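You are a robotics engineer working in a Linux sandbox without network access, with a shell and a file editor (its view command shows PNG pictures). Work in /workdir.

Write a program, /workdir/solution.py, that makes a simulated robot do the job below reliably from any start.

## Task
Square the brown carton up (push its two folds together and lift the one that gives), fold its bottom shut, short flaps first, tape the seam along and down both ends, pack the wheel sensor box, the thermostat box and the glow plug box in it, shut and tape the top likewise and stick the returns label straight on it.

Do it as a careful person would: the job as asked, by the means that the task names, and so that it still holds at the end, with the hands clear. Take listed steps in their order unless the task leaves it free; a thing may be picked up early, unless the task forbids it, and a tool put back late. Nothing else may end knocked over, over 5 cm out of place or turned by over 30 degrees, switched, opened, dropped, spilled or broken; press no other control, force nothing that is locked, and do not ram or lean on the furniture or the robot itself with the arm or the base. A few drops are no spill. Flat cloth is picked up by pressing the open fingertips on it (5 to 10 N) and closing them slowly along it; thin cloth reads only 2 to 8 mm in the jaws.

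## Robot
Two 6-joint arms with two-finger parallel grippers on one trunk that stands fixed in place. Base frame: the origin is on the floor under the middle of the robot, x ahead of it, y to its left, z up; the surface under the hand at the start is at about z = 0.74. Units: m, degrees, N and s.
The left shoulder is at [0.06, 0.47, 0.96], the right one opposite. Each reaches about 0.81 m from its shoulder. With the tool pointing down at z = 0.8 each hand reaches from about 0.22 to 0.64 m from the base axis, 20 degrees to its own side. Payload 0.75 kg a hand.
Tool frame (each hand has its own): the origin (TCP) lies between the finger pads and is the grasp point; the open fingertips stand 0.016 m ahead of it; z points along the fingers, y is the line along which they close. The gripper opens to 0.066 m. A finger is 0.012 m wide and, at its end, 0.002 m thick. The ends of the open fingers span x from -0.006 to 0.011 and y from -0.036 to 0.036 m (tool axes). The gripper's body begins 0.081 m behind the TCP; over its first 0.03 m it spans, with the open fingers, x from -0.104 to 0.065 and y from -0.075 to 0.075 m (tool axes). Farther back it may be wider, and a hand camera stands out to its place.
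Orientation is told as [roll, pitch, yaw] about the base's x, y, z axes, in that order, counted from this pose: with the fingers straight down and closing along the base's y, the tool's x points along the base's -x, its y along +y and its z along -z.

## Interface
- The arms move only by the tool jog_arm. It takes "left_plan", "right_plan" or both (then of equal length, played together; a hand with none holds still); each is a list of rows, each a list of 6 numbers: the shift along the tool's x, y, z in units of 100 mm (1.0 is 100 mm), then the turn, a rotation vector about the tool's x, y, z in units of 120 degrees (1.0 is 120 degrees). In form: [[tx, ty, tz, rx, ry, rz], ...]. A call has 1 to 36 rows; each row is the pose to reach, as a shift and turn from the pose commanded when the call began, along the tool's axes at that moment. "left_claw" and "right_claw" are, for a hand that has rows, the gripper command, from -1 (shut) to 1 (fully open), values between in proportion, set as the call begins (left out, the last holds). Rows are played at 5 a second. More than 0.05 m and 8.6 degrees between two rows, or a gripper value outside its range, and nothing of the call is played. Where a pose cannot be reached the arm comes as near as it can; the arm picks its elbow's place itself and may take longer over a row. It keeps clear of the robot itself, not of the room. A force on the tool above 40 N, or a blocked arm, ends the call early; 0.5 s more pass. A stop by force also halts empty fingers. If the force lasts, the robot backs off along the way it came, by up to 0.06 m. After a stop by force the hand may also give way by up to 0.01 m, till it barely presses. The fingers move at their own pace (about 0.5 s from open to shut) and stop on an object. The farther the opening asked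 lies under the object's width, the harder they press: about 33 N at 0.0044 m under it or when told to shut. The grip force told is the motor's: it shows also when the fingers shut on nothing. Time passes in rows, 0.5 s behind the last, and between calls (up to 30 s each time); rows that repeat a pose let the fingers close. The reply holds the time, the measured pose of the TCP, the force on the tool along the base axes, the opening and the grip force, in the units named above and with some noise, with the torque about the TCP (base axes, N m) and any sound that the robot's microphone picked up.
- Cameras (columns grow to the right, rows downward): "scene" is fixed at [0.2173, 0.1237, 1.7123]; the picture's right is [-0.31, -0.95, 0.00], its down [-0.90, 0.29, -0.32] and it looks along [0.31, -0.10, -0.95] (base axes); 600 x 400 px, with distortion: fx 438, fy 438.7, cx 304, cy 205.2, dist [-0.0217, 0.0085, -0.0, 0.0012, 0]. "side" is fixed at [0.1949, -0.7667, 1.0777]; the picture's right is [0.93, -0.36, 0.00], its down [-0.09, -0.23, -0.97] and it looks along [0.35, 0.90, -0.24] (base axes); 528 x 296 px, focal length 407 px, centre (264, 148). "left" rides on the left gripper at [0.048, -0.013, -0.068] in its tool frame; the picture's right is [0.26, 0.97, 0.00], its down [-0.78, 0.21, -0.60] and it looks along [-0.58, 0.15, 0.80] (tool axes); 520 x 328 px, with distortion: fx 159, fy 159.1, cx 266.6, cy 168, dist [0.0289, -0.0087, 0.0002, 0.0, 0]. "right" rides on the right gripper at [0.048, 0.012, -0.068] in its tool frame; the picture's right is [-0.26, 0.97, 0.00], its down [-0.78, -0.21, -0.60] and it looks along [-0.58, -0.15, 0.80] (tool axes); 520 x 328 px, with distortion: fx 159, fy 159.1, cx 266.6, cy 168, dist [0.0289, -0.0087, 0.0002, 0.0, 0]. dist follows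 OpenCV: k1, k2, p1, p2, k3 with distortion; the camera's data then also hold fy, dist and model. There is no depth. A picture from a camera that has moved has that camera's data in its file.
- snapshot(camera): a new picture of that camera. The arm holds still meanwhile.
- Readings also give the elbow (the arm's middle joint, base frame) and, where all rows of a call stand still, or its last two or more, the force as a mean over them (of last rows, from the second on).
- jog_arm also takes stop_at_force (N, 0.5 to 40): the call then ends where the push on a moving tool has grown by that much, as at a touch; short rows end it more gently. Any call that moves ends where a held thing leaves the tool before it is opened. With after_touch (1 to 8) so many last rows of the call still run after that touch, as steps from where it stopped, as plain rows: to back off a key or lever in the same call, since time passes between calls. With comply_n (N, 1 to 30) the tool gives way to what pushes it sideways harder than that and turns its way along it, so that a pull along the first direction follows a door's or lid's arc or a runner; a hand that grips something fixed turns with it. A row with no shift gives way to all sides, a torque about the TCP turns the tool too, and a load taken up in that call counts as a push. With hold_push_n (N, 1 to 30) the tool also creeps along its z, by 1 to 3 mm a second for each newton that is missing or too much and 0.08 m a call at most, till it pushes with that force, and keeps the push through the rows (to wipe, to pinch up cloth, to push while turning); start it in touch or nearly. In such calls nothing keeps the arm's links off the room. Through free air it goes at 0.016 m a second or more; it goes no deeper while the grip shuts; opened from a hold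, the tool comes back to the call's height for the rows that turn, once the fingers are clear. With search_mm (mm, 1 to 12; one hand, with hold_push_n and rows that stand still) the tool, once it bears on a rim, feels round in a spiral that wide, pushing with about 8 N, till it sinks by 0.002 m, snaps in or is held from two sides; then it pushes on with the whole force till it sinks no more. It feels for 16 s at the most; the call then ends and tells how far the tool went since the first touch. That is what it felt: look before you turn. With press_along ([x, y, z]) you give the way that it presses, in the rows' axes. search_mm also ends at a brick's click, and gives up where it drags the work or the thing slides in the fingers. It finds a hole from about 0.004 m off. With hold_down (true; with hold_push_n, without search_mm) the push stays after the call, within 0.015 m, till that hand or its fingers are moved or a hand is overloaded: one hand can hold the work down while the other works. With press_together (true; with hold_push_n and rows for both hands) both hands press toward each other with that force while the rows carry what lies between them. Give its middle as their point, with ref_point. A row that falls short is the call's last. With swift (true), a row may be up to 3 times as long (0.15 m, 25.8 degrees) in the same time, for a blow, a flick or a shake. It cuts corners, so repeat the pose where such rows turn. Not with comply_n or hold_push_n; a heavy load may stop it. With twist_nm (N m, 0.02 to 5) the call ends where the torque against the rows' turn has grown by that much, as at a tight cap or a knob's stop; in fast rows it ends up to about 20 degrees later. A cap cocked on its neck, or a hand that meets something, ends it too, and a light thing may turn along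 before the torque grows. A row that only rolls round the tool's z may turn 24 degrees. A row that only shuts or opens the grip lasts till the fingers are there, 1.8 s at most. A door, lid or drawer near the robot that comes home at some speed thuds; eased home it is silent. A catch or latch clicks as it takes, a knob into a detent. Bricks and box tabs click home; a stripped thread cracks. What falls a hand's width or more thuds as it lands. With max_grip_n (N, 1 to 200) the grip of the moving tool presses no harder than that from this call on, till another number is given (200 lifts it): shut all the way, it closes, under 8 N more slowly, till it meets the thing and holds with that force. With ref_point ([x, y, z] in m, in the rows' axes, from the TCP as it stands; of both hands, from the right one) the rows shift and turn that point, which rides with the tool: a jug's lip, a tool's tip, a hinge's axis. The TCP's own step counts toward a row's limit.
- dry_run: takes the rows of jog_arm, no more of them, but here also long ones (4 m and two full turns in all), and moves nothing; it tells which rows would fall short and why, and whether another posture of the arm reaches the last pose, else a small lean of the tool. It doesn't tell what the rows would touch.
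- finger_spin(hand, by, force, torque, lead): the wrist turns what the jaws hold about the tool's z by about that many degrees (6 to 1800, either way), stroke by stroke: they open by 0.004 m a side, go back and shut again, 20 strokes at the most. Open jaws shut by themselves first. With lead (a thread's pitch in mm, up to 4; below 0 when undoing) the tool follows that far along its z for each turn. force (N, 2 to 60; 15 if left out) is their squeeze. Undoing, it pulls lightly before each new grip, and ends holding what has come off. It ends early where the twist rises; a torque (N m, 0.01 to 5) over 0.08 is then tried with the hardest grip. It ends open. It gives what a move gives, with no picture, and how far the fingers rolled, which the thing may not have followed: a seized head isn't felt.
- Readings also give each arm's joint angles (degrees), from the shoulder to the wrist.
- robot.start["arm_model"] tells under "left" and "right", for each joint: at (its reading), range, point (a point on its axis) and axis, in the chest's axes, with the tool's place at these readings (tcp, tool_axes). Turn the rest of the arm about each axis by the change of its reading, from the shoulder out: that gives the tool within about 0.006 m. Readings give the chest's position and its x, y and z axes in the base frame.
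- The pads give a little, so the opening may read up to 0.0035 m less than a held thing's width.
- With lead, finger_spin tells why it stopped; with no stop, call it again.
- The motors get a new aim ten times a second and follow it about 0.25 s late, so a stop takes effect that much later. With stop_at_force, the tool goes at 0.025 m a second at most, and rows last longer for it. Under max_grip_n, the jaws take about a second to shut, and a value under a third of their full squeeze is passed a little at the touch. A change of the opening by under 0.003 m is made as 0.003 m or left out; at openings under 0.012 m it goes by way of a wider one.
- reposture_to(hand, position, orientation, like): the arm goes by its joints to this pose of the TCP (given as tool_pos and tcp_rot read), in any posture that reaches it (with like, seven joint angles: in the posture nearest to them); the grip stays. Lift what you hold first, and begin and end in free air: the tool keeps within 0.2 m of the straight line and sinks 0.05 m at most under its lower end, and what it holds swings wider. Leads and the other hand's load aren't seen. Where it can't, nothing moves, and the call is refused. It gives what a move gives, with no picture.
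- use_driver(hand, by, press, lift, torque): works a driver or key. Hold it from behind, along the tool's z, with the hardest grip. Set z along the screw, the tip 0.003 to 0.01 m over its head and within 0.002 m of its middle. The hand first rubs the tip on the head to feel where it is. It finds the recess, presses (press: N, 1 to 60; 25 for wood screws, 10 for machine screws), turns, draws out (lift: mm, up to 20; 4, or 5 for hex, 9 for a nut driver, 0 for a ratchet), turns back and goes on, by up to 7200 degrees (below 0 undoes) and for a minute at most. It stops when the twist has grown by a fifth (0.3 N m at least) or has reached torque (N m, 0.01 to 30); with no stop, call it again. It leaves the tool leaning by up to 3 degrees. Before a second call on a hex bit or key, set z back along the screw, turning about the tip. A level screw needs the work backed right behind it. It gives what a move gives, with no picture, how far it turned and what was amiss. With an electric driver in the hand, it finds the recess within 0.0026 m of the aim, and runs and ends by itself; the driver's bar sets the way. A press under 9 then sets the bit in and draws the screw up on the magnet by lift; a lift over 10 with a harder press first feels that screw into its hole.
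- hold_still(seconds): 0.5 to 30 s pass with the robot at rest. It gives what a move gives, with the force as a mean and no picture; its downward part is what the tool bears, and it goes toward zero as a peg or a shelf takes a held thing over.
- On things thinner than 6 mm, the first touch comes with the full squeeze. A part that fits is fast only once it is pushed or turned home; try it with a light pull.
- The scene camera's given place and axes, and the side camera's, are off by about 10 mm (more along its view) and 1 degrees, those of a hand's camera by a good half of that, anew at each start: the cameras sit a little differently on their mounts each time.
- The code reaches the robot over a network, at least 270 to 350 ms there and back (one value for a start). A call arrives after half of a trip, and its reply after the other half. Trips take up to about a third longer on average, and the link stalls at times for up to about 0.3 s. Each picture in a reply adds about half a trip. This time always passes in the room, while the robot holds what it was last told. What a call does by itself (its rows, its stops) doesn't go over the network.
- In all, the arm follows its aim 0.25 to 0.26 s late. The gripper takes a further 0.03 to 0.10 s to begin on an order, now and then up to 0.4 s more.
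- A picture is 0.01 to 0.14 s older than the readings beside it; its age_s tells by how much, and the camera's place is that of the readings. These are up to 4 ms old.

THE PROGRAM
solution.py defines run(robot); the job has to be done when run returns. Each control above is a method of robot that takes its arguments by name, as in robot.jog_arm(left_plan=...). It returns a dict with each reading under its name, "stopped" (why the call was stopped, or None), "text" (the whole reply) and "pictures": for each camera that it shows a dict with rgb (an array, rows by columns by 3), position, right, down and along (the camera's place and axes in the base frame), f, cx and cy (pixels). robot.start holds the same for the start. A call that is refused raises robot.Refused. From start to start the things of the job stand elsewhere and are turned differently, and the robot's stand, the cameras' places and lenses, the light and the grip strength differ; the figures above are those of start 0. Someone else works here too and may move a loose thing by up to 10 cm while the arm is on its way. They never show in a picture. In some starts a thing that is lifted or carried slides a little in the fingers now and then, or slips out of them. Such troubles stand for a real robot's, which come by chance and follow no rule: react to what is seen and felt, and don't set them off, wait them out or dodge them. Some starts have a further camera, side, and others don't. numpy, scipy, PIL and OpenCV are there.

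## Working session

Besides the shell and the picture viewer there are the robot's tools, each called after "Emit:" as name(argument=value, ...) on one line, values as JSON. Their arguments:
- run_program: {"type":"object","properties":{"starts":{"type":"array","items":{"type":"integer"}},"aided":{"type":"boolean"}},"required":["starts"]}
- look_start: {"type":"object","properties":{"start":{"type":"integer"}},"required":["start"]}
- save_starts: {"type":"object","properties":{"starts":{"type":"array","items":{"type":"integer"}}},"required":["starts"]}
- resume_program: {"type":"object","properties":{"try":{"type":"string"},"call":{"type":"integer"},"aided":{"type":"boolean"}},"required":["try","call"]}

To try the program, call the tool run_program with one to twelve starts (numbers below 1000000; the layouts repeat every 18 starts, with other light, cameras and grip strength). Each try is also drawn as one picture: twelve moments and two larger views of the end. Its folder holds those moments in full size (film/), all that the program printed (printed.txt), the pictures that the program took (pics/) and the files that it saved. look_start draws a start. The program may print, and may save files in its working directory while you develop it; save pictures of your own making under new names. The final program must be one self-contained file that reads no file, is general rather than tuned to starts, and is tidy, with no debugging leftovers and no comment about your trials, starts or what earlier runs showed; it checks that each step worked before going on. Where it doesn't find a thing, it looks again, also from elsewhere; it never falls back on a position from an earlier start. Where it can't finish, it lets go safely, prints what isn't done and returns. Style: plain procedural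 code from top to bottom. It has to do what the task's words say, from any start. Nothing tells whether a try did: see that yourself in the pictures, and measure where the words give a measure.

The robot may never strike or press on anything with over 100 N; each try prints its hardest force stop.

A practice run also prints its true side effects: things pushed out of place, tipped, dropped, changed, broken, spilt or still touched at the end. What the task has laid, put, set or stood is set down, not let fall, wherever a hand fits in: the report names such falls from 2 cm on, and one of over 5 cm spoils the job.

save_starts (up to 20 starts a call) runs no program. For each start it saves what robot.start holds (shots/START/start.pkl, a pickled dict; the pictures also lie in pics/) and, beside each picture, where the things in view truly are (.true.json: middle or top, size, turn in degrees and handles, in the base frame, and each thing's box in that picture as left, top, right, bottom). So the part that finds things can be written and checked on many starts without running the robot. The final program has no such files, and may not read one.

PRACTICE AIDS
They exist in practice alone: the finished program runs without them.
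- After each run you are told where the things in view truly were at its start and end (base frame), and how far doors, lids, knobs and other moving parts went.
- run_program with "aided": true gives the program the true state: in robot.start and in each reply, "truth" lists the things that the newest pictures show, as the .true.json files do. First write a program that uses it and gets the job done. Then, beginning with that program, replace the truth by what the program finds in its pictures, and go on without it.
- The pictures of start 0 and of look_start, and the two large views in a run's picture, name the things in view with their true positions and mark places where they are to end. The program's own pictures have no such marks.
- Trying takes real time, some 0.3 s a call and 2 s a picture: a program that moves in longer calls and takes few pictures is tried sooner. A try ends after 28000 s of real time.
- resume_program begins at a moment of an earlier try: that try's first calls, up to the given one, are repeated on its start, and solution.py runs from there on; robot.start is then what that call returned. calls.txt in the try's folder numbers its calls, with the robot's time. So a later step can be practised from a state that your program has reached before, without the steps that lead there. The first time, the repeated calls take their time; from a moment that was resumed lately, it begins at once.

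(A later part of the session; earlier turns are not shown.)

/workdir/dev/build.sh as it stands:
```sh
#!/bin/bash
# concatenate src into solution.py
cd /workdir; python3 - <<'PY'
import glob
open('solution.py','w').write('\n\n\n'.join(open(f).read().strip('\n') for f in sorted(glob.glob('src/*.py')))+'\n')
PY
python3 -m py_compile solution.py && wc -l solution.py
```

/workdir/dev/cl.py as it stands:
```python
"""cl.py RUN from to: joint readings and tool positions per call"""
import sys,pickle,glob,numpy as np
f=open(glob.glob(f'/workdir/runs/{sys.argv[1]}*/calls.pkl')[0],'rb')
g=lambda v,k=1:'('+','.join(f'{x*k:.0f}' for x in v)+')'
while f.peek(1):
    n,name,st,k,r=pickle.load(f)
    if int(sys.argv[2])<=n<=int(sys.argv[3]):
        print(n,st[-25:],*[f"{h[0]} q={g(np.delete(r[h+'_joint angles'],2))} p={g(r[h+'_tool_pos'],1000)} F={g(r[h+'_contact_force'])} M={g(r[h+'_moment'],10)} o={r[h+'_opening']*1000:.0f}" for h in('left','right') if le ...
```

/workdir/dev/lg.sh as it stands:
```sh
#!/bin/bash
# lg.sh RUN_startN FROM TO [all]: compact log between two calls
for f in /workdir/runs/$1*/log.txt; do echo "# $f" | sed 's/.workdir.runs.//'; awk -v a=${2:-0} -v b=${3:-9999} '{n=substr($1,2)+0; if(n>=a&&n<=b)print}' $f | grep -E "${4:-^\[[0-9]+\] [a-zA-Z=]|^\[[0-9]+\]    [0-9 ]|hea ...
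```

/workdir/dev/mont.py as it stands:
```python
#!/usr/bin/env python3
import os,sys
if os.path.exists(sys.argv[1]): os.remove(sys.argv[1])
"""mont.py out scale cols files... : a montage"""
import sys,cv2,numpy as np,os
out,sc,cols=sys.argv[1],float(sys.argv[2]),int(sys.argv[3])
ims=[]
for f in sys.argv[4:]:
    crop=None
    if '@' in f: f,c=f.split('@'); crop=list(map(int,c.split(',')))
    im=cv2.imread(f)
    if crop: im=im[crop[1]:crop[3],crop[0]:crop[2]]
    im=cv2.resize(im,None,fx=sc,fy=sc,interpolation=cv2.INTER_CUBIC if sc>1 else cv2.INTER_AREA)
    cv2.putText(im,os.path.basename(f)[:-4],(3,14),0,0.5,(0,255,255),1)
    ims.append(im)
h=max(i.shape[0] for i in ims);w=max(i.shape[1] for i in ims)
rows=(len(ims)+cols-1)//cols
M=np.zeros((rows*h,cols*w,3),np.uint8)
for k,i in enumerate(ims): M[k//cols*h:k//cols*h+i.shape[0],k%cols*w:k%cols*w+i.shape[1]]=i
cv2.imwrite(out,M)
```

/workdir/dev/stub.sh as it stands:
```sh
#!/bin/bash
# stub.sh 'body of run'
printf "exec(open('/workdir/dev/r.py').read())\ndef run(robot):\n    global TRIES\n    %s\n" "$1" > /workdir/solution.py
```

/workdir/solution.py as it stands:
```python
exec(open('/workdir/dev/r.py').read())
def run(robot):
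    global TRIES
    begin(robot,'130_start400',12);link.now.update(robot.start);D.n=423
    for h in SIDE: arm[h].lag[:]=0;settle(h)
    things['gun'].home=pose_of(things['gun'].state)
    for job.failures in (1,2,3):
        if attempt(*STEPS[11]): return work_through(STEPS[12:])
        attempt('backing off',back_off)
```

Emit:
resume_program(try="127_start400", call=423, aided=true)

```text
start 400: the program ran to its end; ended at 1782 s after 54 calls; force stops 0; side effects: returns gun on the floor; picture: runs/135_start400/film.png
truly, at the start (base frame, m): brown carton middle [0.48, 0.065, 0.742], turned -90.0 degrees; wheel sensor box middle [0.359, 0.312, 0.758], turned -43.0 degrees; brown carton inside top [0.435, 0.065, 0.828], turned -90.0 degrees; thermostat box middle [0.645, 0.322, 0.76], turned -175.0 degrees; glow plug box middle [0.538, 0.305, 0.754], turned 118.0 degrees; returns label middle [0.405, -0.33, 0.815], turned -90.0 degrees; brown carton back bottom flap middle [0.386, -0.105, 0.752], turned to 0.0 degrees (shut 90.0, open 0.0); brown carton back wall middle [0.48, -0.105, 0.752], turned to 178.0 degrees (shut 90.0, open 0.0); brown carton front bottom flap middle [0.386, 0.065, 0.742], turned to 0.0 degrees (shut 90.0, open 0.0); brown carton left bottom flap middle [0.39, 0.1, 0.749], turned to 0.0 degrees (shut 90.0, open 0.0); brown carton left wall middle [0.48, 0.1, 0.749], turned to 2.0 degrees (shut 90.0, open 0.0); brown carton back top flap middle [0.574, -0.105, 0.752], turned to 0.0 degrees (shut 90.0, open 0.0); label feeder middle [0.431, -0.33, 0.777], turned -90.0 degrees; brown carton right top flap middle [0.57, -0.14, 0.745], turned to -0.0 degrees (shut 90.0, open 0.0); brown carton left top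 flap middle [0.57, 0.1, 0.749], turned to 0.0 degrees (shut 90.0, open 0.0); brown carton front top flap middle [0.574, 0.065, 0.742], turned to 0.0 degrees (shut 90.0, open 0.0)
truly, at the end (base frame, m): brown carton middle [0.51, 0.008, 0.792], turned -54.0 degrees; returns label middle [0.405, -0.33, 0.815], turned -90.0 degrees; label feeder middle [0.431, -0.33, 0.777], turned -90.0 degrees; brown carton back wall middle [0.373, -0.099, 0.792], turned to 92.2 degrees (shut 90.0, open 0.0)
truly, parts that move: brown carton back bottom flap turns from 90 (shut) to 0 (open) degrees: 0 at the start, 0 to 90 on the way, 90 at the end; brown carton back wall turns from 90 (shut) to 0 (open) degrees: 178 at the start, 92.2 to 178 on the way, 92.2 at the end; brown carton front bottom flap turns from 90 (shut) to 0 (open) degrees: 0 at the start, 0 to 0 on the way, 0 at the end; brown carton left bottom flap turns from 90 (shut) to 0 (open) degrees: 0 at the start, 0 to 0 on the way, 0 at the end; brown carton left wall turns from 90 (shut) to 0 (open) degrees: 2 at the start, 2 to 87.8 on the way, 87.8 at the end; brown carton back top flap turns from 90 (shut) to 0 (open) degrees: 0 at the start, 0 to 90.2 on the way, 90.2 at the end; brown carton right top flap turns from 90 (shut) to 0 (open) degrees: -0 at the start, -0 to 90 on the way, 90 at the end; brown carton left top flap turns from 90 (shut) to 0 (open) degrees: 0 at the start, 0 to 90 on the way, 90 at the end
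[444] Trouble while shutting and taping the top: the gun is not found.
[460] Trouble while shutting and taping the top: the gun is not found.
[476] Trouble while shutting and taping the top: the gun is not found.
```

```bash
cd /workdir && dev/lg.sh 135 0 999 | cut -c1-150 | head -40
```

```text
# 135_start400/log.txt
[423] == cp 11 t=1158
[428] gun s FAIL (628,-425,769) 84 | true-est (-389,-61,177) yaw 5 tilt 72 35s
[429] gun s FAIL (628,-425,769) 84 | true-est (-389,-61,177) yaw 5 tilt 72 41s
[430] . seal:272>find_gun:143>seek:114>hunt:97>view_from:85>set_jaws:370 rF=(1,-1,1) o=65.6 heard: thud
[432] gun r FAIL (628,-425,769) 84 44s
[434] gun r FAIL (628,-425,769) 84 37s
[438] gun l FAIL (628,-425,769) 84 34s
[440] gun l FAIL (628,-425,769) 84 49s
[441] raised at seal:272>find_gun:143>seek:114>hunt:101
[441] == cp t441 t=1372
[444] state (439,-49,792) 0 360 37 88 90/90/90/90 | true (?,?,?) ? ? ? 88
[444] Trouble while shutting and taping the top: the gun is not found.
[446] gun s FAIL (628,-425,769) 84 35s
[447] gun s FAIL (628,-425,769) 84 42s
[449] gun r FAIL (628,-425,769) 84 43s
[451] gun r FAIL (628,-425,769) 84 37s
[454] gun l FAIL (628,-425,769) 84 34s
[456] gun l FAIL (628,-425,769) 84 48s
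[457] raised at seal:272>find_gun:143>seek:114>hunt:101
[457] == cp t457 t=1575
[460] state (439,-49,792) 0 360 37 88 90/90/90/90 | true (?,?,?) ? ? ? 88
[460] Trouble while shutting and taping the top: the gun is not found.
[462] gun s FAIL (628,-425,769) 84 35s
[463] gun s FAIL (628,-425,769) 84 40s
[465] gun r FAIL (628,-425,769) 84 39s
[467] gun r FAIL (628,-425,769) 84 35s
[470] gun l FAIL (628,-425,769) 84 31s
[472] gun l FAIL (628,-425,769) 84 47s
[473] raised at seal:272>find_gun:143>seek:114>hunt:101
[473] == cp t473 t=1777
[476] state (439,-49,792) 0 360 37 88 90/90/90/90 | true (?,?,?) ? ? ? 88
[476] Trouble while shutting and taping the top: the gun is not found.
```

```bash
cd /workdir && ls runs | grep -E "^12[789]"| tr '\n' ' '; ls runs/129_start400; cat runs/129_start400/solution.py | head; cat runs/129_start400/calls.txt | tail -5; python3 dev/cl.py 135 423 431 both; python3 dev/mont.py v/a.png 0.8 3 runs/135_start400/film/00*.png runs/135_start400/s428_scene.png 2>&1 | tail -1; ls runs/135_start400/film
```

```text
127_start399 127_start400 127_start401 127_start402 127_start403 127_start404 127_start405 127_start406 127_start407 127_start408 127_start409 127_start410 128_start401 129_start400 calls.pkl
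calls.txt
film
film.png
log.txt
pics
printed.txt
s002_scene.pkl
s002_scene.png
s003_right.pkl
s003_right.png
solution.py
exec(open('/workdir/dev/r.py').read())
def run(robot):
    begin(robot);r=link.now
    builtins.print(fmt(read_joints('right'),1),fmt(r['right_tool_pos']),fmt(r['right_contact_force'],1),fmt(r['right_moment'],10),r['right_opening'],r['right_finger_force'],[l for l in r['text'].split('\n') if l.startswith(('heard','stopped'))])
    link.robot.hold_still(seconds=2)
    for c in ('scene','right'): link.robot.snapshot(camera=c)
    builtins.print(D.truth.get('red tape gun'))
422 1155.6 s jog_arm
423 1158.5 s jog_arm
424 1161.4 s hold_still
425 1161.7 s snapshot
426 1162.2 s snapshot
424 :401>travel:361>swing:183 l q=(-0,-40,136,0,78,-4) p=(235,470,1000) F=(5,-2,3) M=(-0,-2,0) o=0 r q=(10,18,130,0,-43,-41) p=(556,-385,924) F=(-1,1,6) M=(-2,2,-0) o=22
425 :401>travel:361>swing:183 l q=(-0,-40,136,0,78,-4) p=(234,470,1000) F=(5,-0,2) M=(-0,-2,0) o=0 r q=(6,0,132,-3,-9,-22) p=(506,-425,948) F=(8,-0,-8) M=(2,-2,-0) o=22
426 :401>travel:361>swing:180 l q=(-0,-40,136,0,78,-4) p=(234,470,1000) F=(4,-0,2) M=(-0,-1,-0) o=0 r q=(6,-2,132,-2,7,-24) p=(471,-427,922) F=(3,0,-4) M=(1,-1,0) o=22
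427 :401>travel:361>swing:183 l q=(-0,-40,136,0,78,-4) p=(234,470,1000) F=(4,-0,1) M=(-1,-2,0) o=0 r q=(1,-38,135,0,76,1) p=(244,-468,999) F=(15,-1,-1) M=(0,-20,-3) o=22
430 view_from:85>set_jaws:370 l q=(-0,-40,136,0,78,-4) p=(234,470,1000) F=(5,1,2) M=(0,-2,0) o=0 r q=(1,-39,135,-0,76,2) p=(242,-468,999) F=(1,-1,1) M=(0,-0,0) o=66
431 m:85>travel:361>swing:183 l q=(-0,-40,136,0,78,-4) p=(234,470,1000) F=(5,-1,2) M=(0,-2,0) o=0 r q=(15,-20,116,-3,72,14) p=(349,-401,1037) F=(-6,-2,-3) M=(-0,2,-0) o=66
00_1156s.png
01_1170s.png
02_1269s.png
03_1340s.png
04_1373s.png
05_1377s.png
06_1506s.png
07_1575s.png
08_1580s.png
09_1610s.png
10_1777s.png
11_1782s.png
```

```bash
cd /workdir && cat runs/129_start400/printed.txt runs/129_start400/log.txt | cut -c1-400; python3 dev/cl.py 129 0 5 both; cat runs/127_start400/printed.txt | cut -c1-250 | head -3; python3 - <<'E'
import cv2,numpy as np
a=cv2.imread('runs/129_start400/s002_scene.png');b=cv2.imread('runs/129_start400/s003_right.png')
cv2.imwrite('v/a.png',np.hstack([a[:328],b]))
E
```

```text
(10,18,130,-0,-43,-40) (556,-386,923) (-0,-0,1) (0,2,-0) 0.0 17.4 ['stopped in row 7 (right hand): the held thing left the tool; the commanded pose is now the measured one']
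{'name': 'red tape gun', 'centre': [0.605, -0.374, 0.786], 'size': [0.307, 0.125, 0.058], 'yaw': -127.0, 'tilt': 90, 'foot_top_z': [0.706, 0.865], 'handles': [[0.66, -0.301, 0.758]]}
[1]   . 
1  l q=(32,48,57,43,75,-99) p=(468,54,887) F=(-2,2,0) M=(0,-1,1) o=0 r q=(10,18,130,0,-43,-40) p=(556,-386,923) F=(-0,1,1) M=(-0,2,0) o=0
Trouble while shutting and taping the top: stopped in row 7 (right hand): the held thing left the tool; the commanded pose is now the measured one.
Trouble while shutting and taping the top: the gun is not found.
Trouble while shutting and taping the top: the gun is not seen where it should be.
```

View /workdir/v/a.png

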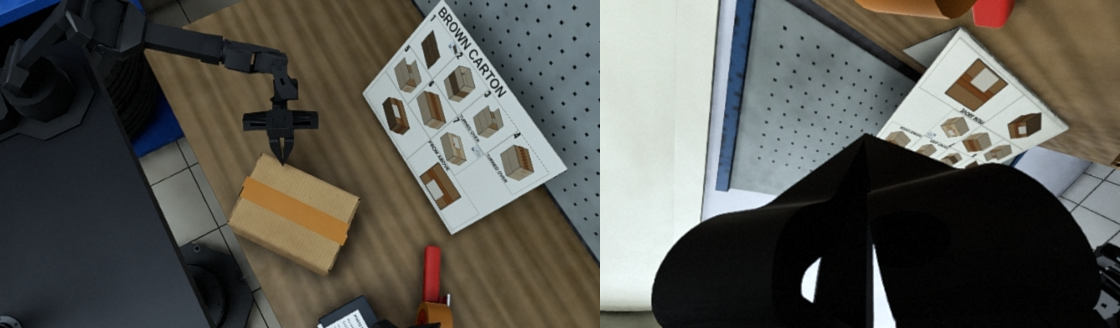

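```bash
cd /workdir && dev/stub.sh "begin(robot,'130_start400',12);link.now.update(robot.start);D.n=423
    for h in SIDE: arm[h].lag[:]=0;settle(h)
    link.robot.jog_arm(right_plan=[[0]*6]*3,right_claw=claw(.028));call('hold_still',seconds=2);settle('right')
    things['gun'].home=pose_of(things['gun'].state)
    for job.failures in (1,2):
        if attempt(*STEPS[11]): return work_through(STEPS[12:])
        attempt('backing off',back_off)"
```

```text
(no output)
```

Emit:
resume_program(try="127_start400", call=423, aided=true)

```text
start 400: the program ran to its end; ended at 1404 s after 78 calls; force stops 0; side effects: none; picture: runs/136_start400/film.png
truly, at the start (base frame, m): brown carton middle [0.48, 0.065, 0.742], turned -90.0 degrees; wheel sensor box middle [0.359, 0.312, 0.758], turned -43.0 degrees; brown carton inside top [0.435, 0.065, 0.828], turned -90.0 degrees; thermostat box middle [0.645, 0.322, 0.76], turned -175.0 degrees; glow plug box middle [0.538, 0.305, 0.754], turned 118.0 degrees; returns label middle [0.405, -0.33, 0.815], turned -90.0 degrees; brown carton back bottom flap middle [0.386, -0.105, 0.752], turned to 0.0 degrees (shut 90.0, open 0.0); brown carton back wall middle [0.48, -0.105, 0.752], turned to 178.0 degrees (shut 90.0, open 0.0); brown carton front bottom flap middle [0.386, 0.065, 0.742], turned to 0.0 degrees (shut 90.0, open 0.0); brown carton left bottom flap middle [0.39, 0.1, 0.749], turned to 0.0 degrees (shut 90.0, open 0.0); brown carton left wall middle [0.48, 0.1, 0.749], turned to 2.0 degrees (shut 90.0, open 0.0); brown carton back top flap middle [0.574, -0.105, 0.752], turned to 0.0 degrees (shut 90.0, open 0.0); label feeder middle [0.431, -0.33, 0.777], turned -90.0 degrees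; brown carton right top flap middle [0.57, -0.14, 0.745], turned to -0.0 degrees (shut 90.0, open 0.0); brown carton left top flap middle [0.57, 0.1, 0.749], turned to 0.0 degrees (shut 90.0, open 0.0); brown carton front top flap middle [0.574, 0.065, 0.742], turned to 0.0 degrees (shut 90.0, open 0.0)
truly, at the end (base frame, m): brown carton middle [0.496, 0.008, 0.792], turned -50.0 degrees; returns label middle [0.405, -0.33, 0.815], turned -90.0 degrees; brown carton left top flap middle [0.383, 0.011, 0.839], turned to 90.0 degrees (shut 90.0, open 0.0); brown carton front top flap middle [0.463, -0.019, 0.843], turned to 90.3 degrees (shut 90.0, open 0.0); red tape gun middle [0.404, -0.438, 0.769], turned -169.0 degrees; brown carton back top flap middle [0.401, -0.08, 0.843], turned to 90.2 degrees (shut 90.0, open 0.0); brown carton left wall middle [0.353, 0.043, 0.792], turned to 87.8 degrees (shut 90.0, open 0.0); brown carton back wall middle [0.368, -0.108, 0.792], turned to 92.2 degrees (shut 90.0, open 0.0); brown carton right top flap middle [0.482, -0.111, 0.839], turned to 90.0 degrees (shut 90.0, open 0.0); brown carton back bottom flap middle [0.401, -0.08, 0.742], turned to 90.0 degrees (shut 90.0, open 0.0); label feeder middle [0.431, -0.33, 0.777], turned -90.0 degrees; brown carton right wall middle [0.511, -0.143, 0.792], turned to 87.8 degrees (shut 90.0, open 0.0)
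truly, parts that move: brown carton back bottom flap turns from 90 (shut) to 0 (open) degrees: 0 at the start, 0 to 90 on the way, 90 at the end; brown carton back wall turns from 90 (shut) to 0 (open) degrees: 178 at the start, 92.2 to 178 on the way, 92.2 at the end; brown carton front bottom flap turns from 90 (shut) to 0 (open) degrees: 0 at the start, 0 to 0 on the way, 0 at the end; brown carton left bottom flap turns from 90 (shut) to 0 (open) degrees: 0 at the start, 0 to 0 on the way, 0 at the end; brown carton left wall turns from 90 (shut) to 0 (open) degrees: 2 at the start, 2 to 87.8 on the way, 87.8 at the end; brown carton back top flap turns from 90 (shut) to 0 (open) degrees: 0 at the start, 0 to 90.2 on the way, 90.2 at the end; brown carton right top flap turns from 90 (shut) to 0 (open) degrees: -0 at the start, -0 to 90 on the way, 90 at the end; brown carton left top flap turns from 90 (shut) to 0 (open) degrees: 0 at the start, 0 to 90 on the way, 90 at the end
[457] Trouble while shutting and taping the top: the gun is not seen where it should be.
[499] Trouble while shutting and taping the top: the gun is not seen where it should be.
```

```bash
cd /workdir && dev/lg.sh 136 0 999 | cut -c1-150 | head -40
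```

```text
# 136_start400/log.txt
[425] == cp 11 t=1163
[430] gun s 0.77 (337,-474,769) -174 | true-est (67,36,0) yaw 5 tilt 0 31s
[431] carton s 0.84 (446,-45,792) 0 360 36 88 90/90/90/90 | true (?,?,?) ? ? ? 88
[439] carton slr 0.81 (446,-44,792) 0 360 36 88 90/90/90/90 | true (442,-46,792) 0 360 36 88
[445] carton slr 0.76 (446,-44,792) 0 360 36 89 90/90/90/90 | true (442,-46,792) 0 360 36 88
[449] gun rs FAIL (337,-474,769) -174 | true-est (67,36,0) yaw 5 tilt 0
[449] gun sr 0.56 (336,-448,769) 157 | true-est (68,10,0) yaw 34 tilt 0
[454] gun rs FAIL (336,-448,769) 157 | true-est (68,10,0) yaw 34 tilt 0
[454] gun sr FAIL (336,-448,769) 157 | true-est (68,10,0) yaw 34 tilt 0
[454] raised at seal:286>take_gun:102>approach:123>look:59
[454] == cp t454 t=1271
[457] state (446,-44,792) 0 360 36 89 90/90/90/90 | true (442,-46,792) 0 360 36 88
[457] Trouble while shutting and taping the top: the gun is not seen where it should be.
[462] gun s 0.76 (334,-455,769) 158 | true-est (70,17,0) yaw 33 tilt 0 32s
[463] carton s 0.84 (446,-45,792) 0 360 36 88 90/90/90/90 | true (?,?,?) ? ? ? 88
[471] carton slr 0.81 (446,-44,792) 0 360 36 87 90/90/90/90 | true (442,-46,792) 0 360 36 88
[475] carton slr 0.80 (436,-50,792) 0 360 40 87 90/90/90/90 | true (432,-50,792) 0 360 40 88
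[484] carton slr 0.81 (436,-49,792) 0 360 40 88 90/90/90/90 | true (432,-50,792) 0 360 40 88
[490] carton slr 0.74 (436,-49,792) 0 360 41 89 90/90/90/90 | true (432,-50,792) 0 360 40 88
[496] gun rs FAIL (334,-455,769) 158 | true-est (70,17,0) yaw 33 tilt 0
[496] gun sr FAIL (334,-455,769) 158 | true-est (70,17,0) yaw 33 tilt 0
[496] raised at seal:286>take_gun:102>approach:123>look:59
[496] == cp t496 t=1393
[499] state (436,-49,792) 0 360 41 89 90/90/90/90 | true (432,-50,792) 0 360 40 88 90/90/90/90
[499] Trouble while shutting and taping the top: the gun is not seen where it should be.
```

```bash
cd /workdir && python3 dev/cl.py 136 423 431 | cut -c1-150; dev/lg.sh 136 423 431 heard; python3 - <<'E'
import cv2,numpy as np,glob
F=sorted(glob.glob('runs/136_start400/film/*'))[:1]+['runs/136_start400/s430_scene.png','runs/136_start400/s449_right.png']
cv2.imwrite('v/a.png',np.hstack([cv2.resize(cv2.imread(f),(480,320)) for f in F]))
E
```

```text
424  r q=(10,18,130,-0,-43,-40) p=(556,-385,924) F=(-1,-0,0) M=(-1,1,0) o=28
425 
426 :401>travel:361>swing:183 l q=(0,-39,135,0,78,-3) p=(236,469,1002) F=(4,-0,2) M=(-0,-2,0) o=0
427 :401>travel:361>swing:183 r q=(6,-0,132,-3,-9,-22) p=(506,-425,951) F=(8,1,-6) M=(2,-2,1) o=28
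428 :401>travel:361>swing:180 r q=(6,-1,132,-1,7,-25) p=(471,-427,917) F=(6,1,-5) M=(1,-1,0) o=28
429 :401>travel:361>swing:183 r q=(-0,-38,136,0,77,-1) p=(238,-470,994) F=(6,-0,2) M=(0,-2,1) o=28
# 136_start400/log.txt
```

View /workdir/v/a.png

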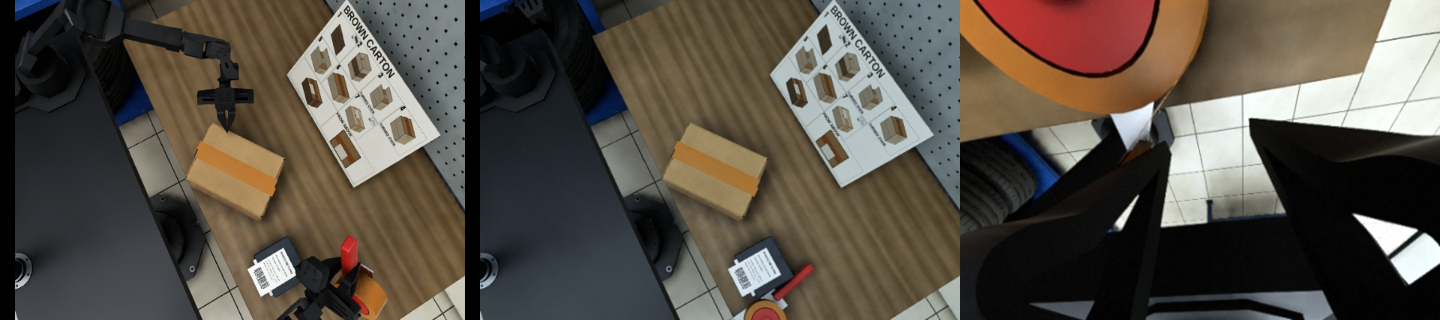

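```bash
cd /workdir && dev/stub.sh "begin(robot,'130_start400',12);link.now.update(robot.start);D.n=423
    for h in SIDE: arm[h].lag[:]=0;settle(h)
    link.robot.jog_arm(right_plan=[[0,0,-.1*k,0,0,0] for k in (0,0,1,2,3,4,4)],right_claw=claw(.026));link.robot.jog_arm(right_plan=[[0]*6]*3,right_claw=-1);call('hold_still',seconds=2);settle('right')
    things['gun'].home=pose_of(things['gun'].state)
    for job.failures in (1,2):
        if attempt(*STEPS[11]): return work_through(STEPS[12:])
        attempt('backing off',back_off)"
```

```text
(no output)
```

Emit:
resume_program(try="127_start400", call=423, aided=true)

```text
start 400: the program ran to its end; ended at 1583 s after 41 calls; force stops 0; side effects: returns gun on the floor; picture: runs/137_start400/film.png
truly, at the start (base frame, m): brown carton middle [0.48, 0.065, 0.742], turned -90.0 degrees; wheel sensor box middle [0.359, 0.312, 0.758], turned -43.0 degrees; brown carton inside top [0.435, 0.065, 0.828], turned -90.0 degrees; thermostat box middle [0.645, 0.322, 0.76], turned -175.0 degrees; glow plug box middle [0.538, 0.305, 0.754], turned 118.0 degrees; returns label middle [0.405, -0.33, 0.815], turned -90.0 degrees; brown carton back bottom flap middle [0.386, -0.105, 0.752], turned to 0.0 degrees (shut 90.0, open 0.0); brown carton back wall middle [0.48, -0.105, 0.752], turned to 178.0 degrees (shut 90.0, open 0.0); brown carton front bottom flap middle [0.386, 0.065, 0.742], turned to 0.0 degrees (shut 90.0, open 0.0); brown carton left bottom flap middle [0.39, 0.1, 0.749], turned to 0.0 degrees (shut 90.0, open 0.0); brown carton left wall middle [0.48, 0.1, 0.749], turned to 2.0 degrees (shut 90.0, open 0.0); brown carton back top flap middle [0.574, -0.105, 0.752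], turned to 0.0 degrees (shut 90.0, open 0.0); label feeder middle [0.431, -0.33, 0.777], turned -90.0 degrees; brown carton right top flap middle [0.57, -0.14, 0.745], turned to -0.0 degrees (shut 90.0, open 0.0); brown carton left top flap middle [0.57, 0.1, 0.749], turned to 0.0 degrees (shut 90.0, open 0.0); brown carton front top flap middle [0.574, 0.065, 0.742], turned to 0.0 degrees (shut 90.0, open 0.0)
truly, at the end (base frame, m): brown carton middle [0.51, 0.008, 0.792], turned -54.0 degrees; returns label middle [0.405, -0.33, 0.815], turned -90.0 degrees; label feeder middle [0.431, -0.33, 0.777], turned -90.0 degrees; brown carton back wall middle [0.373, -0.099, 0.792], turned to 92.2 degrees (shut 90.0, open 0.0)
truly, parts that move: brown carton back bottom flap turns from 90 (shut) to 0 (open) degrees: 0 at the start, 0 to 0 on the way, 0 at the end; brown carton back wall turns from 90 (shut) to 0 (open) degrees: 178 at the start, 92.2 to 178 on the way, 92.2 at the end; brown carton front bottom flap turns from 90 (shut) to 0 (open) degrees: 0 at the start, 0 to 0 on the way, 0 at the end; brown carton left bottom flap turns from 90 (shut) to 0 (open) degrees: 0 at the start, 0 to 0 on the way, 0 at the end; brown carton left wall turns from 90 (shut) to 0 (open) degrees: 2 at the start, 2 to 87.8 on the way, 87.8 at the end; brown carton back top flap turns from 90 (shut) to 0 (open) degrees: 0 at the start, 0 to 90.2 on the way, 90.2 at the end; brown carton right top flap turns from 90 (shut) to 0 (open) degrees: -0 at the start, -0 to 90 on the way, 90 at the end; brown carton left top flap turns from 90 (shut) to 0 (open) degrees: 0 at the start, 0 to 90 on the way, 90 at the end
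[447] Trouble while shutting and taping the top: the gun is not found.
[463] Trouble while shutting and taping the top: the gun is not found.
```

```bash
cd /workdir && dev/lg.sh 137 0 999 | cut -c1-150 | head -24
```

```text
# 137_start400/log.txt
[426] == cp 11 t=1166
[431] gun s FAIL (628,-425,769) 84 | true-est (-397,-61,154) yaw 3 tilt 77 33s
[432] gun s FAIL (628,-425,769) 84 | true-est (-397,-61,154) yaw 3 tilt 77 37s
[433] . seal:272>find_gun:143>seek:114>hunt:97>view_from:85>set_jaws:370 rF=(-0,-1,-0) o=65.9 heard: thud
[435] gun r FAIL (628,-425,769) 84 38s
[437] gun r FAIL (628,-425,769) 84 35s
[441] gun l FAIL (628,-425,769) 84 31s
[443] gun l FAIL (628,-425,769) 84 46s
[444] raised at seal:272>find_gun:143>seek:114>hunt:101
[444] == cp t444 t=1379
[447] state (439,-49,792) 0 360 37 88 90/90/90/90 | true (?,?,?) ? ? ? 88
[447] Trouble while shutting and taping the top: the gun is not found.
[449] gun s FAIL (628,-425,769) 84 32s
[450] gun s FAIL (628,-425,769) 84 39s
[452] gun r FAIL (628,-425,769) 84 39s
[454] gun r FAIL (628,-425,769) 84 35s
[457] gun l FAIL (628,-425,769) 84 32s
[459] gun l FAIL (628,-425,769) 84 47s
[460] raised at seal:272>find_gun:143>seek:114>hunt:101
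[460] == cp t460 t=1579
[463] state (439,-49,792) 0 360 37 88 90/90/90/90 | true (?,?,?) ? ? ? 88
[463] Trouble while shutting and taping the top: the gun is not found.
```

```bash
cd /workdir && dev/stub.sh "begin(robot,'130_start400',12);link.now.update(robot.start);D.n=423
    for h in SIDE: arm[h].lag[:]=0;settle(h)
    if opening('right')>.01:
        p,R=meant('right');ac=unit(np.cross(Z,p-shoulder('right')))
        move({'right':(p-Z*.03,spin(ac,-14)@R)},step=.008)
        link.robot.jog_arm(right_plan=[[0,0,-.1*k,0,0,0] for k in (0,0,7,7,7)],right_claw=claw(.03),swift=True);call('hold_still',seconds=2);settle('right')
    snapshot('scene');snapshot('right');g=D.truth['red tape gun'];print('The gun',g['centre'],g['tilt'],g['yaw'])
    if g['centre'][2]>.8: return
    set_jaws(['right'],0)
    things['gun'].home=pose_of(things['gun'].state)
    for job.failures in (1,2):
        if attempt(*STEPS[11]): return work_through(STEPS[12:])
        attempt('backing off',back_off)"
```

```text
(no output)
```

Emit:
resume_program(try="127_start400", call=423, aided=true)

```text
start 400: the program ran to its end; ended at 1166 s after 5 calls; force stops 0; side effects: returns gun is still touched; picture: runs/138_start400/film.png
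truly, at the start (base frame, m): brown carton middle [0.48, 0.065, 0.742], turned -90.0 degrees; wheel sensor box middle [0.359, 0.312, 0.758], turned -43.0 degrees; brown carton inside top [0.435, 0.065, 0.828], turned -90.0 degrees; thermostat box middle [0.645, 0.322, 0.76], turned -175.0 degrees; glow plug box middle [0.538, 0.305, 0.754], turned 118.0 degrees; returns label middle [0.405, -0.33, 0.815], turned -90.0 degrees; brown carton back bottom flap middle [0.386, -0.105, 0.752], turned to 0.0 degrees (shut 90.0, open 0.0); brown carton back wall middle [0.48, -0.105, 0.752], turned to 178.0 degrees (shut 90.0, open 0.0); brown carton front bottom flap middle [0.386, 0.065, 0.742], turned to 0.0 degrees (shut 90.0, open 0.0); brown carton left bottom flap middle [0.39, 0.1, 0.749], turned to 0.0 degrees (shut 90.0, open 0.0); brown carton left wall middle [0.48, 0.1, 0.749], turned to 2.0 degrees (shut 90.0, open 0.0); brown carton back top flap middle [0.574, -0.105, 0.752], turned to 0.0 degrees (shut 90.0, open 0.0); label feeder middle [0.431, -0.33, 0.777], turned -90.0 degrees; brown carton right top flap middle [0.57, -0.14, 0.745], turned to -0.0 degrees (shut 90.0, open 0.0); brown carton left top flap middle [0.57, 0.1, 0.749], turned to 0.0 degrees (shut 90.0, open 0.0); brown carton front top flap middle [0.574, 0.065, 0.742], turned to 0.0 degrees (shut 90.0, open 0.0)
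truly, at the end (base frame, m): brown carton middle [0.51, 0.008, 0.792], turned -54.0 degrees; returns label middle [0.405, -0.33, 0.815], turned -90.0 degrees; red tape gun middle [0.5, -0.452, 0.862], turned -74.0 degrees; brown carton front top flap middle [0.475, -0.017, 0.843], turned to 90.2 degrees (shut 90.0, open 0.0); brown carton left top flap middle [0.397, 0.019, 0.839], turned to 90.0 degrees (shut 90.0, open 0.0); label feeder middle [0.431, -0.33, 0.777], turned -90.0 degrees; brown carton left wall middle [0.37, 0.053, 0.792], turned to 87.8 degrees (shut 90.0, open 0.0); brown carton back top flap middle [0.408, -0.073, 0.843], turned to 90.2 degrees (shut 90.0, open 0.0); brown carton right top flap middle [0.487, -0.11, 0.839], turned to 90.0 degrees (shut 90.0, open 0.0); brown carton back wall middle [0.373, -0.099, 0.792], turned to 92.2 degrees (shut 90.0, open 0.0); brown carton right wall middle [0.513, -0.144, 0.792], turned to 87.8 degrees (shut 90.0, open 0.0); carton leaflet middle [0.849, -0.04, 0.873], turned -90.0 degrees
truly, parts that move: brown carton back bottom flap turns from 90 (shut) to 0 (open) degrees: 0 at the start, 0 to 0 on the way, 0 at the end; brown carton back wall turns from 90 (shut) to 0 (open) degrees: 178 at the start, 92.2 to 178 on the way, 92.2 at the end; brown carton front bottom flap turns from 90 (shut) to 0 (open) degrees: 0 at the start, 0 to 0 on the way, 0 at the end; brown carton left bottom flap turns from 90 (shut) to 0 (open) degrees: 0 at the start, 0 to 0 on the way, 0 at the end; brown carton left wall turns from 90 (shut) to 0 (open) degrees: 2 at the start, 2 to 87.8 on the way, 87.8 at the end; brown carton back top flap turns from 90 (shut) to 0 (open) degrees: 0 at the start, 0 to 90.2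 on the way, 90.2 at the end; brown carton right top flap turns from 90 (shut) to 0 (open) degrees: -0 at the start, -0 to 90 on the way, 90 at the end; brown carton left top flap turns from 90 (shut) to 0 (open) degrees: 0 at the start, 0 to 90 on the way, 90 at the end
[428] The gun [0.5, -0.452, 0.862] 89 -74.0
```

```bash
cd /workdir && dev/lg.sh 138 0 999 | cut -c1-150 | head -24
```

```text
# 138_start400/log.txt
[428] The gun [0.5, -0.452, 0.862] 89 -74.0
```

```bash
cd /workdir && dev/stub.sh "begin(robot,'130_start400',12);link.now.update(robot.start);D.n=426
    for h in SIDE: arm[h].lag[:]=0;settle(h)
    print('The opening',opening('right'))
    if opening('right')>.01: return
    things['gun'].home=pose_of(things['gun'].state)
    for job.failures in (1,2):
        if attempt(*STEPS[11]): return work_through(STEPS[12:])
        attempt('backing off',back_off)"
```

```text
(no output)
```

Emit:
resume_program(try="129_start400", call=426, aided=true)

```text
start 400: the program ran to its end; ended at 1162 s after 0 calls; force stops 0; side effects: returns gun is still touched; picture: runs/139_start400/film.png
truly, at the start (base frame, m): brown carton middle [0.48, 0.065, 0.742], turned -90.0 degrees; wheel sensor box middle [0.359, 0.312, 0.758], turned -43.0 degrees; brown carton inside top [0.435, 0.065, 0.828], turned -90.0 degrees; thermostat box middle [0.645, 0.322, 0.76], turned -175.0 degrees; glow plug box middle [0.538, 0.305, 0.754], turned 118.0 degrees; returns label middle [0.405, -0.33, 0.815], turned -90.0 degrees; brown carton back bottom flap middle [0.386, -0.105, 0.752], turned to 0.0 degrees (shut 90.0, open 0.0); brown carton back wall middle [0.48, -0.105, 0.752], turned to 178.0 degrees (shut 90.0, open 0.0); brown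 carton front bottom flap middle [0.386, 0.065, 0.742], turned to 0.0 degrees (shut 90.0, open 0.0); brown carton left bottom flap middle [0.39, 0.1, 0.749], turned to 0.0 degrees (shut 90.0, open 0.0); brown carton left wall middle [0.48, 0.1, 0.749], turned to 2.0 degrees (shut 90.0, open 0.0); brown carton back top flap middle [0.574, -0.105, 0.752], turned to 0.0 degrees (shut 90.0, open 0.0); label feeder middle [0.431, -0.33, 0.777], turned -90.0 degrees; brown carton right top flap middle [0.57, -0.14, 0.745], turned to -0.0 degrees (shut 90.0, open 0.0); brown carton left top flap middle [0.57, 0.1, 0.749], turned to 0.0 degrees (shut 90.0, open 0.0); brown carton front top flap middle [0.574, 0.065, 0.742], turned to 0.0 degrees (shut 90.0, open 0.0)
truly, at the end (base frame, m): brown carton middle [0.51, 0.008, 0.792], turned -54.0 degrees; returns label middle [0.405, -0.33, 0.815], turned -90.0 degrees; red tape gun middle [0.557, -0.432, 0.894], turned -87.0 degrees; brown carton front top flap middle [0.475, -0.017, 0.843], turned to 90.2 degrees (shut 90.0, open 0.0); brown carton left top flap middle [0.397, 0.019, 0.839], turned to 90.0 degrees (shut 90.0, open 0.0); brown carton left wall middle [0.37, 0.053, 0.792], turned to 87.8 degrees (shut 90.0, open 0.0); brown carton back top flap middle [0.408, -0.073, 0.843], turned to 90.2 degrees (shut 90.0, open 0.0); brown carton right top flap middle [0.487, -0.11, 0.839], turned to 90.0 degrees (shut 90.0, open 0.0); label feeder middle [0.431, -0.33, 0.777], turned -90.0 degrees; brown carton back wall middle [0.373, -0.099, 0.792], turned to 92.2 degrees (shut 90.0, open 0.0); brown carton right wall middle [0.513, -0.144, 0.792], turned to 87.8 degrees (shut 90.0, open 0.0); carton leaflet middle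 [0.849, -0.04, 0.873], turned -90.0 degrees
truly, parts that move: brown carton back bottom flap turns from 90 (shut) to 0 (open) degrees: 0 at the start, 0 to 0 on the way, 0 at the end; brown carton back wall turns from 90 (shut) to 0 (open) degrees: 178 at the start, 92.2 to 178 on the way, 92.2 at the end; brown carton front bottom flap turns from 90 (shut) to 0 (open) degrees: 0 at the start, 0 to 0 on the way, 0 at the end; brown carton left bottom flap turns from 90 (shut) to 0 (open) degrees: 0 at the start, 0 to 0 on the way, 0 at the end; brown carton left wall turns from 90 (shut) to 0 (open) degrees: 2 at the start, 2 to 87.8 on the way, 87.8 at the end; brown carton back top flap turns from 90 (shut) to 0 (open) degrees: 0 at the start, 0 to 90.2 on the way, 90.2 at the end; brown carton right top flap turns from 90 (shut) to 0 (open) degrees: -0 at the start, -0 to 90 on the way, 90 at the end; brown carton left top flap turns from 90 (shut) to 0 (open) degrees: 0 at the start, 0 to 90 on the way, 90 at the end
[426] The opening 0.0218
```

```bash
cd /workdir && dev/lg.sh 139 0 999 | cut -c1-150 | head -24
```

```text
# 139_start400/log.txt
[426] The opening 0.0218
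```

```bash
cd /workdir && dev/build.sh && cp solution.py dev/solution_140.py
```

```text
1983 solution.py
```

Emit:
run_program(starts=[509,512,513,514,515,516,517,518,519,520,521,522])

```text
start 509: the program ran to its end; ended at 1422 s after 518 calls; force stops 0; side effects: none; picture: runs/140_start509/film.png
truly, at the start (base frame, m): brown carton middle [0.48, 0.065, 0.742], turned -90.0 degrees; wheel sensor box middle [0.377, 0.348, 0.758], turned -92.0 degrees; brown carton inside top [0.435, 0.065, 0.828], turned -90.0 degrees; thermostat box middle [0.494, 0.237, 0.76], turned -141.0 degrees; glow plug box middle [0.607, 0.357, 0.754], turned -140.0 degrees; returns label middle [0.405, -0.33, 0.815], turned -90.0 degrees; brown carton back bottom flap middle [0.386, -0.105, 0.752], turned to 0.0 degrees (shut 90.0, open 0.0); brown carton front bottom flap middle [0.386, 0.065, 0.742], turned to 0.0 degrees (shut 90.0, open 0.0); brown carton right bottom flap middle [0.39, -0.14, 0.745], turned to -0.0 degrees (shut 90.0, open 0.0); brown carton left bottom flap middle [0.39, 0.1, 0.749], turned to 0.0 degrees (shut 90.0, open 0.0); brown carton back wall middle [0.48, -0.105, 0.752], turned to 178.0 degrees (shut 90.0, open 0.0); brown carton left wall middle [0.48, 0.1, 0.749], turned to 2.0 degrees (shut 90.0, open 0.0); brown carton left top flap middle [0.57, 0.1, 0.749], turned to 0.0 degrees (shut 90.0, open 0.0); brown carton front top flap middle [0.574, 0.065, 0.742], turned to 0.0 degrees (shut 90.0, open 0.0); brown carton back top flap middle [0.574, -0.105, 0.752], turned to 0.0 degrees (shut 90.0, open 0.0); label feeder middle [0.431, -0.33, 0.777], turned -90.0 degrees
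truly, at the end (base frame, m): brown carton middle [0.497, 0.001, 0.792], turned -50.0 degrees; wheel sensor box middle [0.388, -0.09, 0.765], turned 129.0 degrees; brown carton inside top [0.43, -0.054, 0.748], turned -50.0 degrees; thermostat box middle [0.469, -0.02, 0.765], turned 131.0 degrees; glow plug box middle [0.428, -0.055, 0.761], turned 129.0 degrees; returns label middle [0.398, -0.083, 0.845], turned -140.0 degrees; label feeder middle [0.431, -0.33, 0.777], turned -90.0 degrees; brown carton back wall middle [0.367, -0.114, 0.792], turned to 92.2 degrees (shut 90.0, open 0.0); brown carton back top flap middle [0.4, -0.087, 0.843], turned to 90.2 degrees (shut 90.0, open 0.0)
truly, parts that move: brown carton back bottom flap turns from 90 (shut) to 0 (open) degrees: 0 at the start, 0 to 90.3 on the way, 90 at the end; brown carton front bottom flap turns from 90 (shut) to 0 (open) degrees: 0 at the start, -0.7 to 90.3 on the way, 90 at the end; brown carton right bottom flap turns from 90 (shut) to 0 (open) degrees: -0 at the start, -2.4 to 146.5 on the way, 89.7 at the end; brown carton left bottom flap turns from 90 (shut) to 0 (open) degrees: 0 at the start, -1 to 152.8 on the way, 89.7 at the end; brown carton back wall turns from 90 (shut) to 0 (open) degrees: 178 at the start, 45.3 to 178 on the way, 92.2 at the end; brown carton left wall turns from 90 (shut) to 0 (open) degrees: 2 at the start, 2 to 134.7 on the way, 87.8 at the end; brown carton left top flap turns from 90 (shut) to 0 (open) degrees: 0 at the start, -0.7 to 150.2 on the way, 91.3 at the end; brown carton front top flap turns from 90 (shut) to 0 (open) degrees: 0 at the start, -0.3 to 90.3 on the way, 90.2 at the end
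The carton is packed, taped and labelled.

start 512: the program ran to its end; ended at 1494 s after 576 calls; force stops 0; side effects: none; picture: runs/140_start512/film.png
truly, at the start (base frame, m): brown carton middle [0.473, 0.172, 0.742], turned -88.0 degrees; wheel sensor box middle [0.354, 0.37, 0.758], turned -91.0 degrees; brown carton inside top [0.429, 0.17, 0.828], turned -88.0 degrees; thermostat box middle [0.605, 0.369, 0.76], turned 118.0 degrees; glow plug box middle [0.477, 0.395, 0.754], turned 152.0 degrees; returns label middle [0.416, -0.338, 0.815], turned -116.0 degrees; brown carton back bottom flap middle [0.384, -0.001, 0.752], turned to 0.0 degrees (shut 90.0, open 0.0); brown carton right bottom flap middle [0.389, -0.036, 0.745], turned to -0.0 degrees (shut 90.0, open 0.0); brown carton front bottom flap middle [0.379, 0.169, 0.742], turned to 0.0 degrees (shut 90.0, open 0.0); brown carton back wall middle [0.478, 0.002, 0.752], turned to 178.0 degrees (shut 90.0, open 0.0); brown carton left bottom flap middle [0.382, 0.204, 0.749], turned to 0.0 degrees (shut 90.0, open 0.0); brown carton left wall middle [0.472, 0.207, 0.749], turned to 2.0 degrees (shut 90.0, open 0.0); brown carton left top flap middle [0.562, 0.209, 0.749], turned to 0.0 degrees (shut 90.0, open 0.0); brown carton back top flap middle [0.572, 0.005, 0.752], turned to 0.0 degrees (shut 90.0, open 0.0); brown carton front top flap middle [0.567, 0.174, 0.742], turned to 0.0 degrees (shut 90.0, open 0.0); label feeder middle [0.439, -0.35, 0.777], turned -116.0 degrees
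truly, at the end (base frame, m): brown carton middle [0.503, -0.003, 0.792], turned -53.0 degrees; wheel sensor box middle [0.394, -0.093, 0.765], turned 126.0 degrees; brown carton inside top [0.433, -0.055, 0.748], turned -53.0 degrees; thermostat box middle [0.479, -0.027, 0.765], turned 128.0 degrees; glow plug box middle [0.433, -0.059, 0.761], turned 127.0 degrees; returns label middle [0.402, -0.082, 0.845], turned -144.0 degrees; label feeder middle [0.439, -0.35, 0.777], turned -116.0 degrees; brown carton back wall middle [0.368, -0.112, 0.792], turned to 92.3 degrees (shut 90.0, open 0.0); brown carton back top flap middle [0.402, -0.086, 0.843], turned to 90.2 degrees (shut 90.0, open 0.0)
truly, parts that move: brown carton back bottom flap turns from 90 (shut) to 0 (open) degrees: 0 at the start, -0.5 to 90.4 on the way, 90 at the end; brown carton right bottom flap turns from 90 (shut) to 0 (open) degrees: -0 at the start, -0.6 to 147.3 on the way, 89.7 at the end; brown carton front bottom flap turns from 90 (shut) to 0 (open) degrees: 0 at the start, 0 to 90.4 on the way, 90 at the end; brown carton back wall turns from 90 (shut) to 0 (open) degrees: 178 at the start, 45.1 to 178 on the way, 92.3 at the end; brown carton left bottom flap turns from 90 (shut) to 0 (open) degrees: 0 at the start, -0.9 to 153 on the way, 89.7 at the end; brown carton left wall turns from 90 (shut) to 0 (open) degrees: 2 at the start, 2 to 134.9 on the way, 87.7 at the end; brown carton left top flap turns from 90 (shut) to 0 (open) degrees: 0 at the start, -0.4 to 149.2 on the way, 90.5 at the end; brown carton back top flap turns from 90 (shut) to 0 (open) degrees: 0 at the start, -3.1 to 90.3 on the way, 90.2 at the end
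Trouble while shutting and taping the top: the tape does not lie all along the seam and down both ends.
The carton is packed, taped and labelled.

start 513: the program ran to its end; ended at 1363 s after 499 calls; force stops 0; side effects: none; picture: runs/140_start513/film.png
truly, at the start (base frame, m): wheel sensor box middle [0.595, 0.383, 0.758], turned -8.0 degrees; brown carton inside top [0.435, 0.065, 0.828], turned -90.0 degrees; thermostat box middle [0.481, 0.369, 0.76], turned -150.0 degrees; glow plug box middle [0.596, 0.251, 0.754], turned -46.0 degrees; returns label middle [0.405, -0.33, 0.815], turned -90.0 degrees; brown carton back bottom flap middle [0.386, -0.105, 0.752], turned to 0.0 degrees (shut 90.0, open 0.0); brown carton back wall middle [0.48, -0.105, 0.752], turned to 178.0 degrees (shut 90.0, open 0.0); brown carton front bottom flap middle [0.386, 0.065, 0.742], turned to 0.0 degrees (shut 90.0, open 0.0); brown carton left bottom flap middle [0.39, 0.1, 0.749], turned to 0.0 degrees (shut 90.0, open 0.0); label feeder middle [0.431, -0.33, 0.777], turned -90.0 degrees; brown carton back top flap middle [0.574, -0.105, 0.752], turned to 0.0 degrees (shut 90.0, open 0.0); brown carton left wall middle [0.48, 0.1, 0.749], turned to 2.0 degrees (shut 90.0, open 0.0); brown carton right top flap middle [0.57, -0.14, 0.745], turned to -0.0 degrees (shut 90.0, open 0.0); brown carton front top flap middle [0.574, 0.065, 0.742], turned to 0.0 degrees (shut 90.0, open 0.0); brown carton left top flap middle [0.57, 0.1, 0.749], turned to 0.0 degrees (shut 90.0, open 0.0)
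truly, at the end (base frame, m): brown carton middle [0.499, 0.002, 0.792], turned -51.0 degrees; wheel sensor box middle [0.391, -0.088, 0.765], turned -51.0 degrees; brown carton inside top [0.432, -0.053, 0.748], turned -51.0 degrees; thermostat box middle [0.471, -0.018, 0.765], turned 130.0 degrees; glow plug box middle [0.432, -0.058, 0.761], turned -52.0 degrees; returns label middle [0.402, -0.083, 0.845], turned -142.0 degrees; label feeder middle [0.431, -0.33, 0.777], turned -90.0 degrees; brown carton back wall middle [0.368, -0.112, 0.792], turned to 92.2 degrees (shut 90.0, open 0.0); brown carton back top flap middle [0.402, -0.085, 0.843], turned to 90.2 degrees (shut 90.0, open 0.0); red tape gun middle [0.621, -0.425, 0.769], turned -97.0 degrees
truly, parts that move: brown carton back bottom flap turns from 90 (shut) to 0 (open) degrees: 0 at the start, 0 to 90.3 on the way, 90 at the end; brown carton back wall turns from 90 (shut) to 0 (open) degrees: 178 at the start, 45 to 178 on the way, 92.2 at the end; brown carton front bottom flap turns from 90 (shut) to 0 (open) degrees: 0 at the start, 0 to 90.3 on the way, 90 at the end; brown carton left bottom flap turns from 90 (shut) to 0 (open) degrees: 0 at the start, 0 to 153.1 on the way, 89.7 at the end; brown carton back top flap turns from 90 (shut) to 0 (open) degrees: 0 at the start, -3.3 to 90.3 on the way, 90.2 at the end; brown carton left wall turns from 90 (shut) to 0 (open) degrees: 2 at the start, 2 to 135 on the way, 87.8 at the end; brown carton right top flap turns from 90 (shut) to 0 (open) degrees: -0 at the start, -0.4 to 146.9 on the way, 89.9 at the end; brown carton front top flap turns from 90 (shut) to 0 (open) degrees: 0 at the start, -0.6 to 90.3 on the way, 90.2 at the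 end
The carton is packed, taped and labelled.

start 514: the program ran to its end; ended at 1365 s after 514 calls; force stops 0; side effects: none; picture: runs/140_start514/film.png
truly, at the start (base frame, m): wheel sensor box middle [0.423, 0.237, 0.758], turned -172.0 degrees; brown carton inside top [0.435, 0.065, 0.828], turned -90.0 degrees; thermostat box middle [0.47, 0.325, 0.76], turned -157.0 degrees; glow plug box middle [0.597, 0.332, 0.754], turned -98.0 degrees; returns label middle [0.405, -0.33, 0.815], turned -90.0 degrees; brown carton back bottom flap middle [0.386, -0.105, 0.752], turned to 0.0 degrees (shut 90.0, open 0.0); brown carton back wall middle [0.48, -0.105, 0.752], turned to 178.0 degrees (shut 90.0, open 0.0); brown carton front bottom flap middle [0.386, 0.065, 0.742], turned to 0.0 degrees (shut 90.0, open 0.0); brown carton left bottom flap middle [0.39, 0.1, 0.749], turned to 0.0 degrees (shut 90.0, open 0.0); brown carton left wall middle [0.48, 0.1, 0.749], turned to 2.0 degrees (shut 90.0, open 0.0); brown carton back top flap middle [0.574, -0.105, 0.752], turned to 0.0 degrees (shut 90.0, open 0.0); label feeder middle [0.431, -0.33, 0.777], turned -90.0 degrees; brown carton right top flap middle [0.57, -0.14, 0.745], turned to -0.0 degrees (shut 90.0, open 0.0); brown carton front top flap middle [0.574, 0.065, 0.742], turned to 0.0 degrees (shut 90.0, open 0.0); brown carton left top flap middle [0.57, 0.1, 0.749], turned to 0.0 degrees (shut 90.0, open 0.0)
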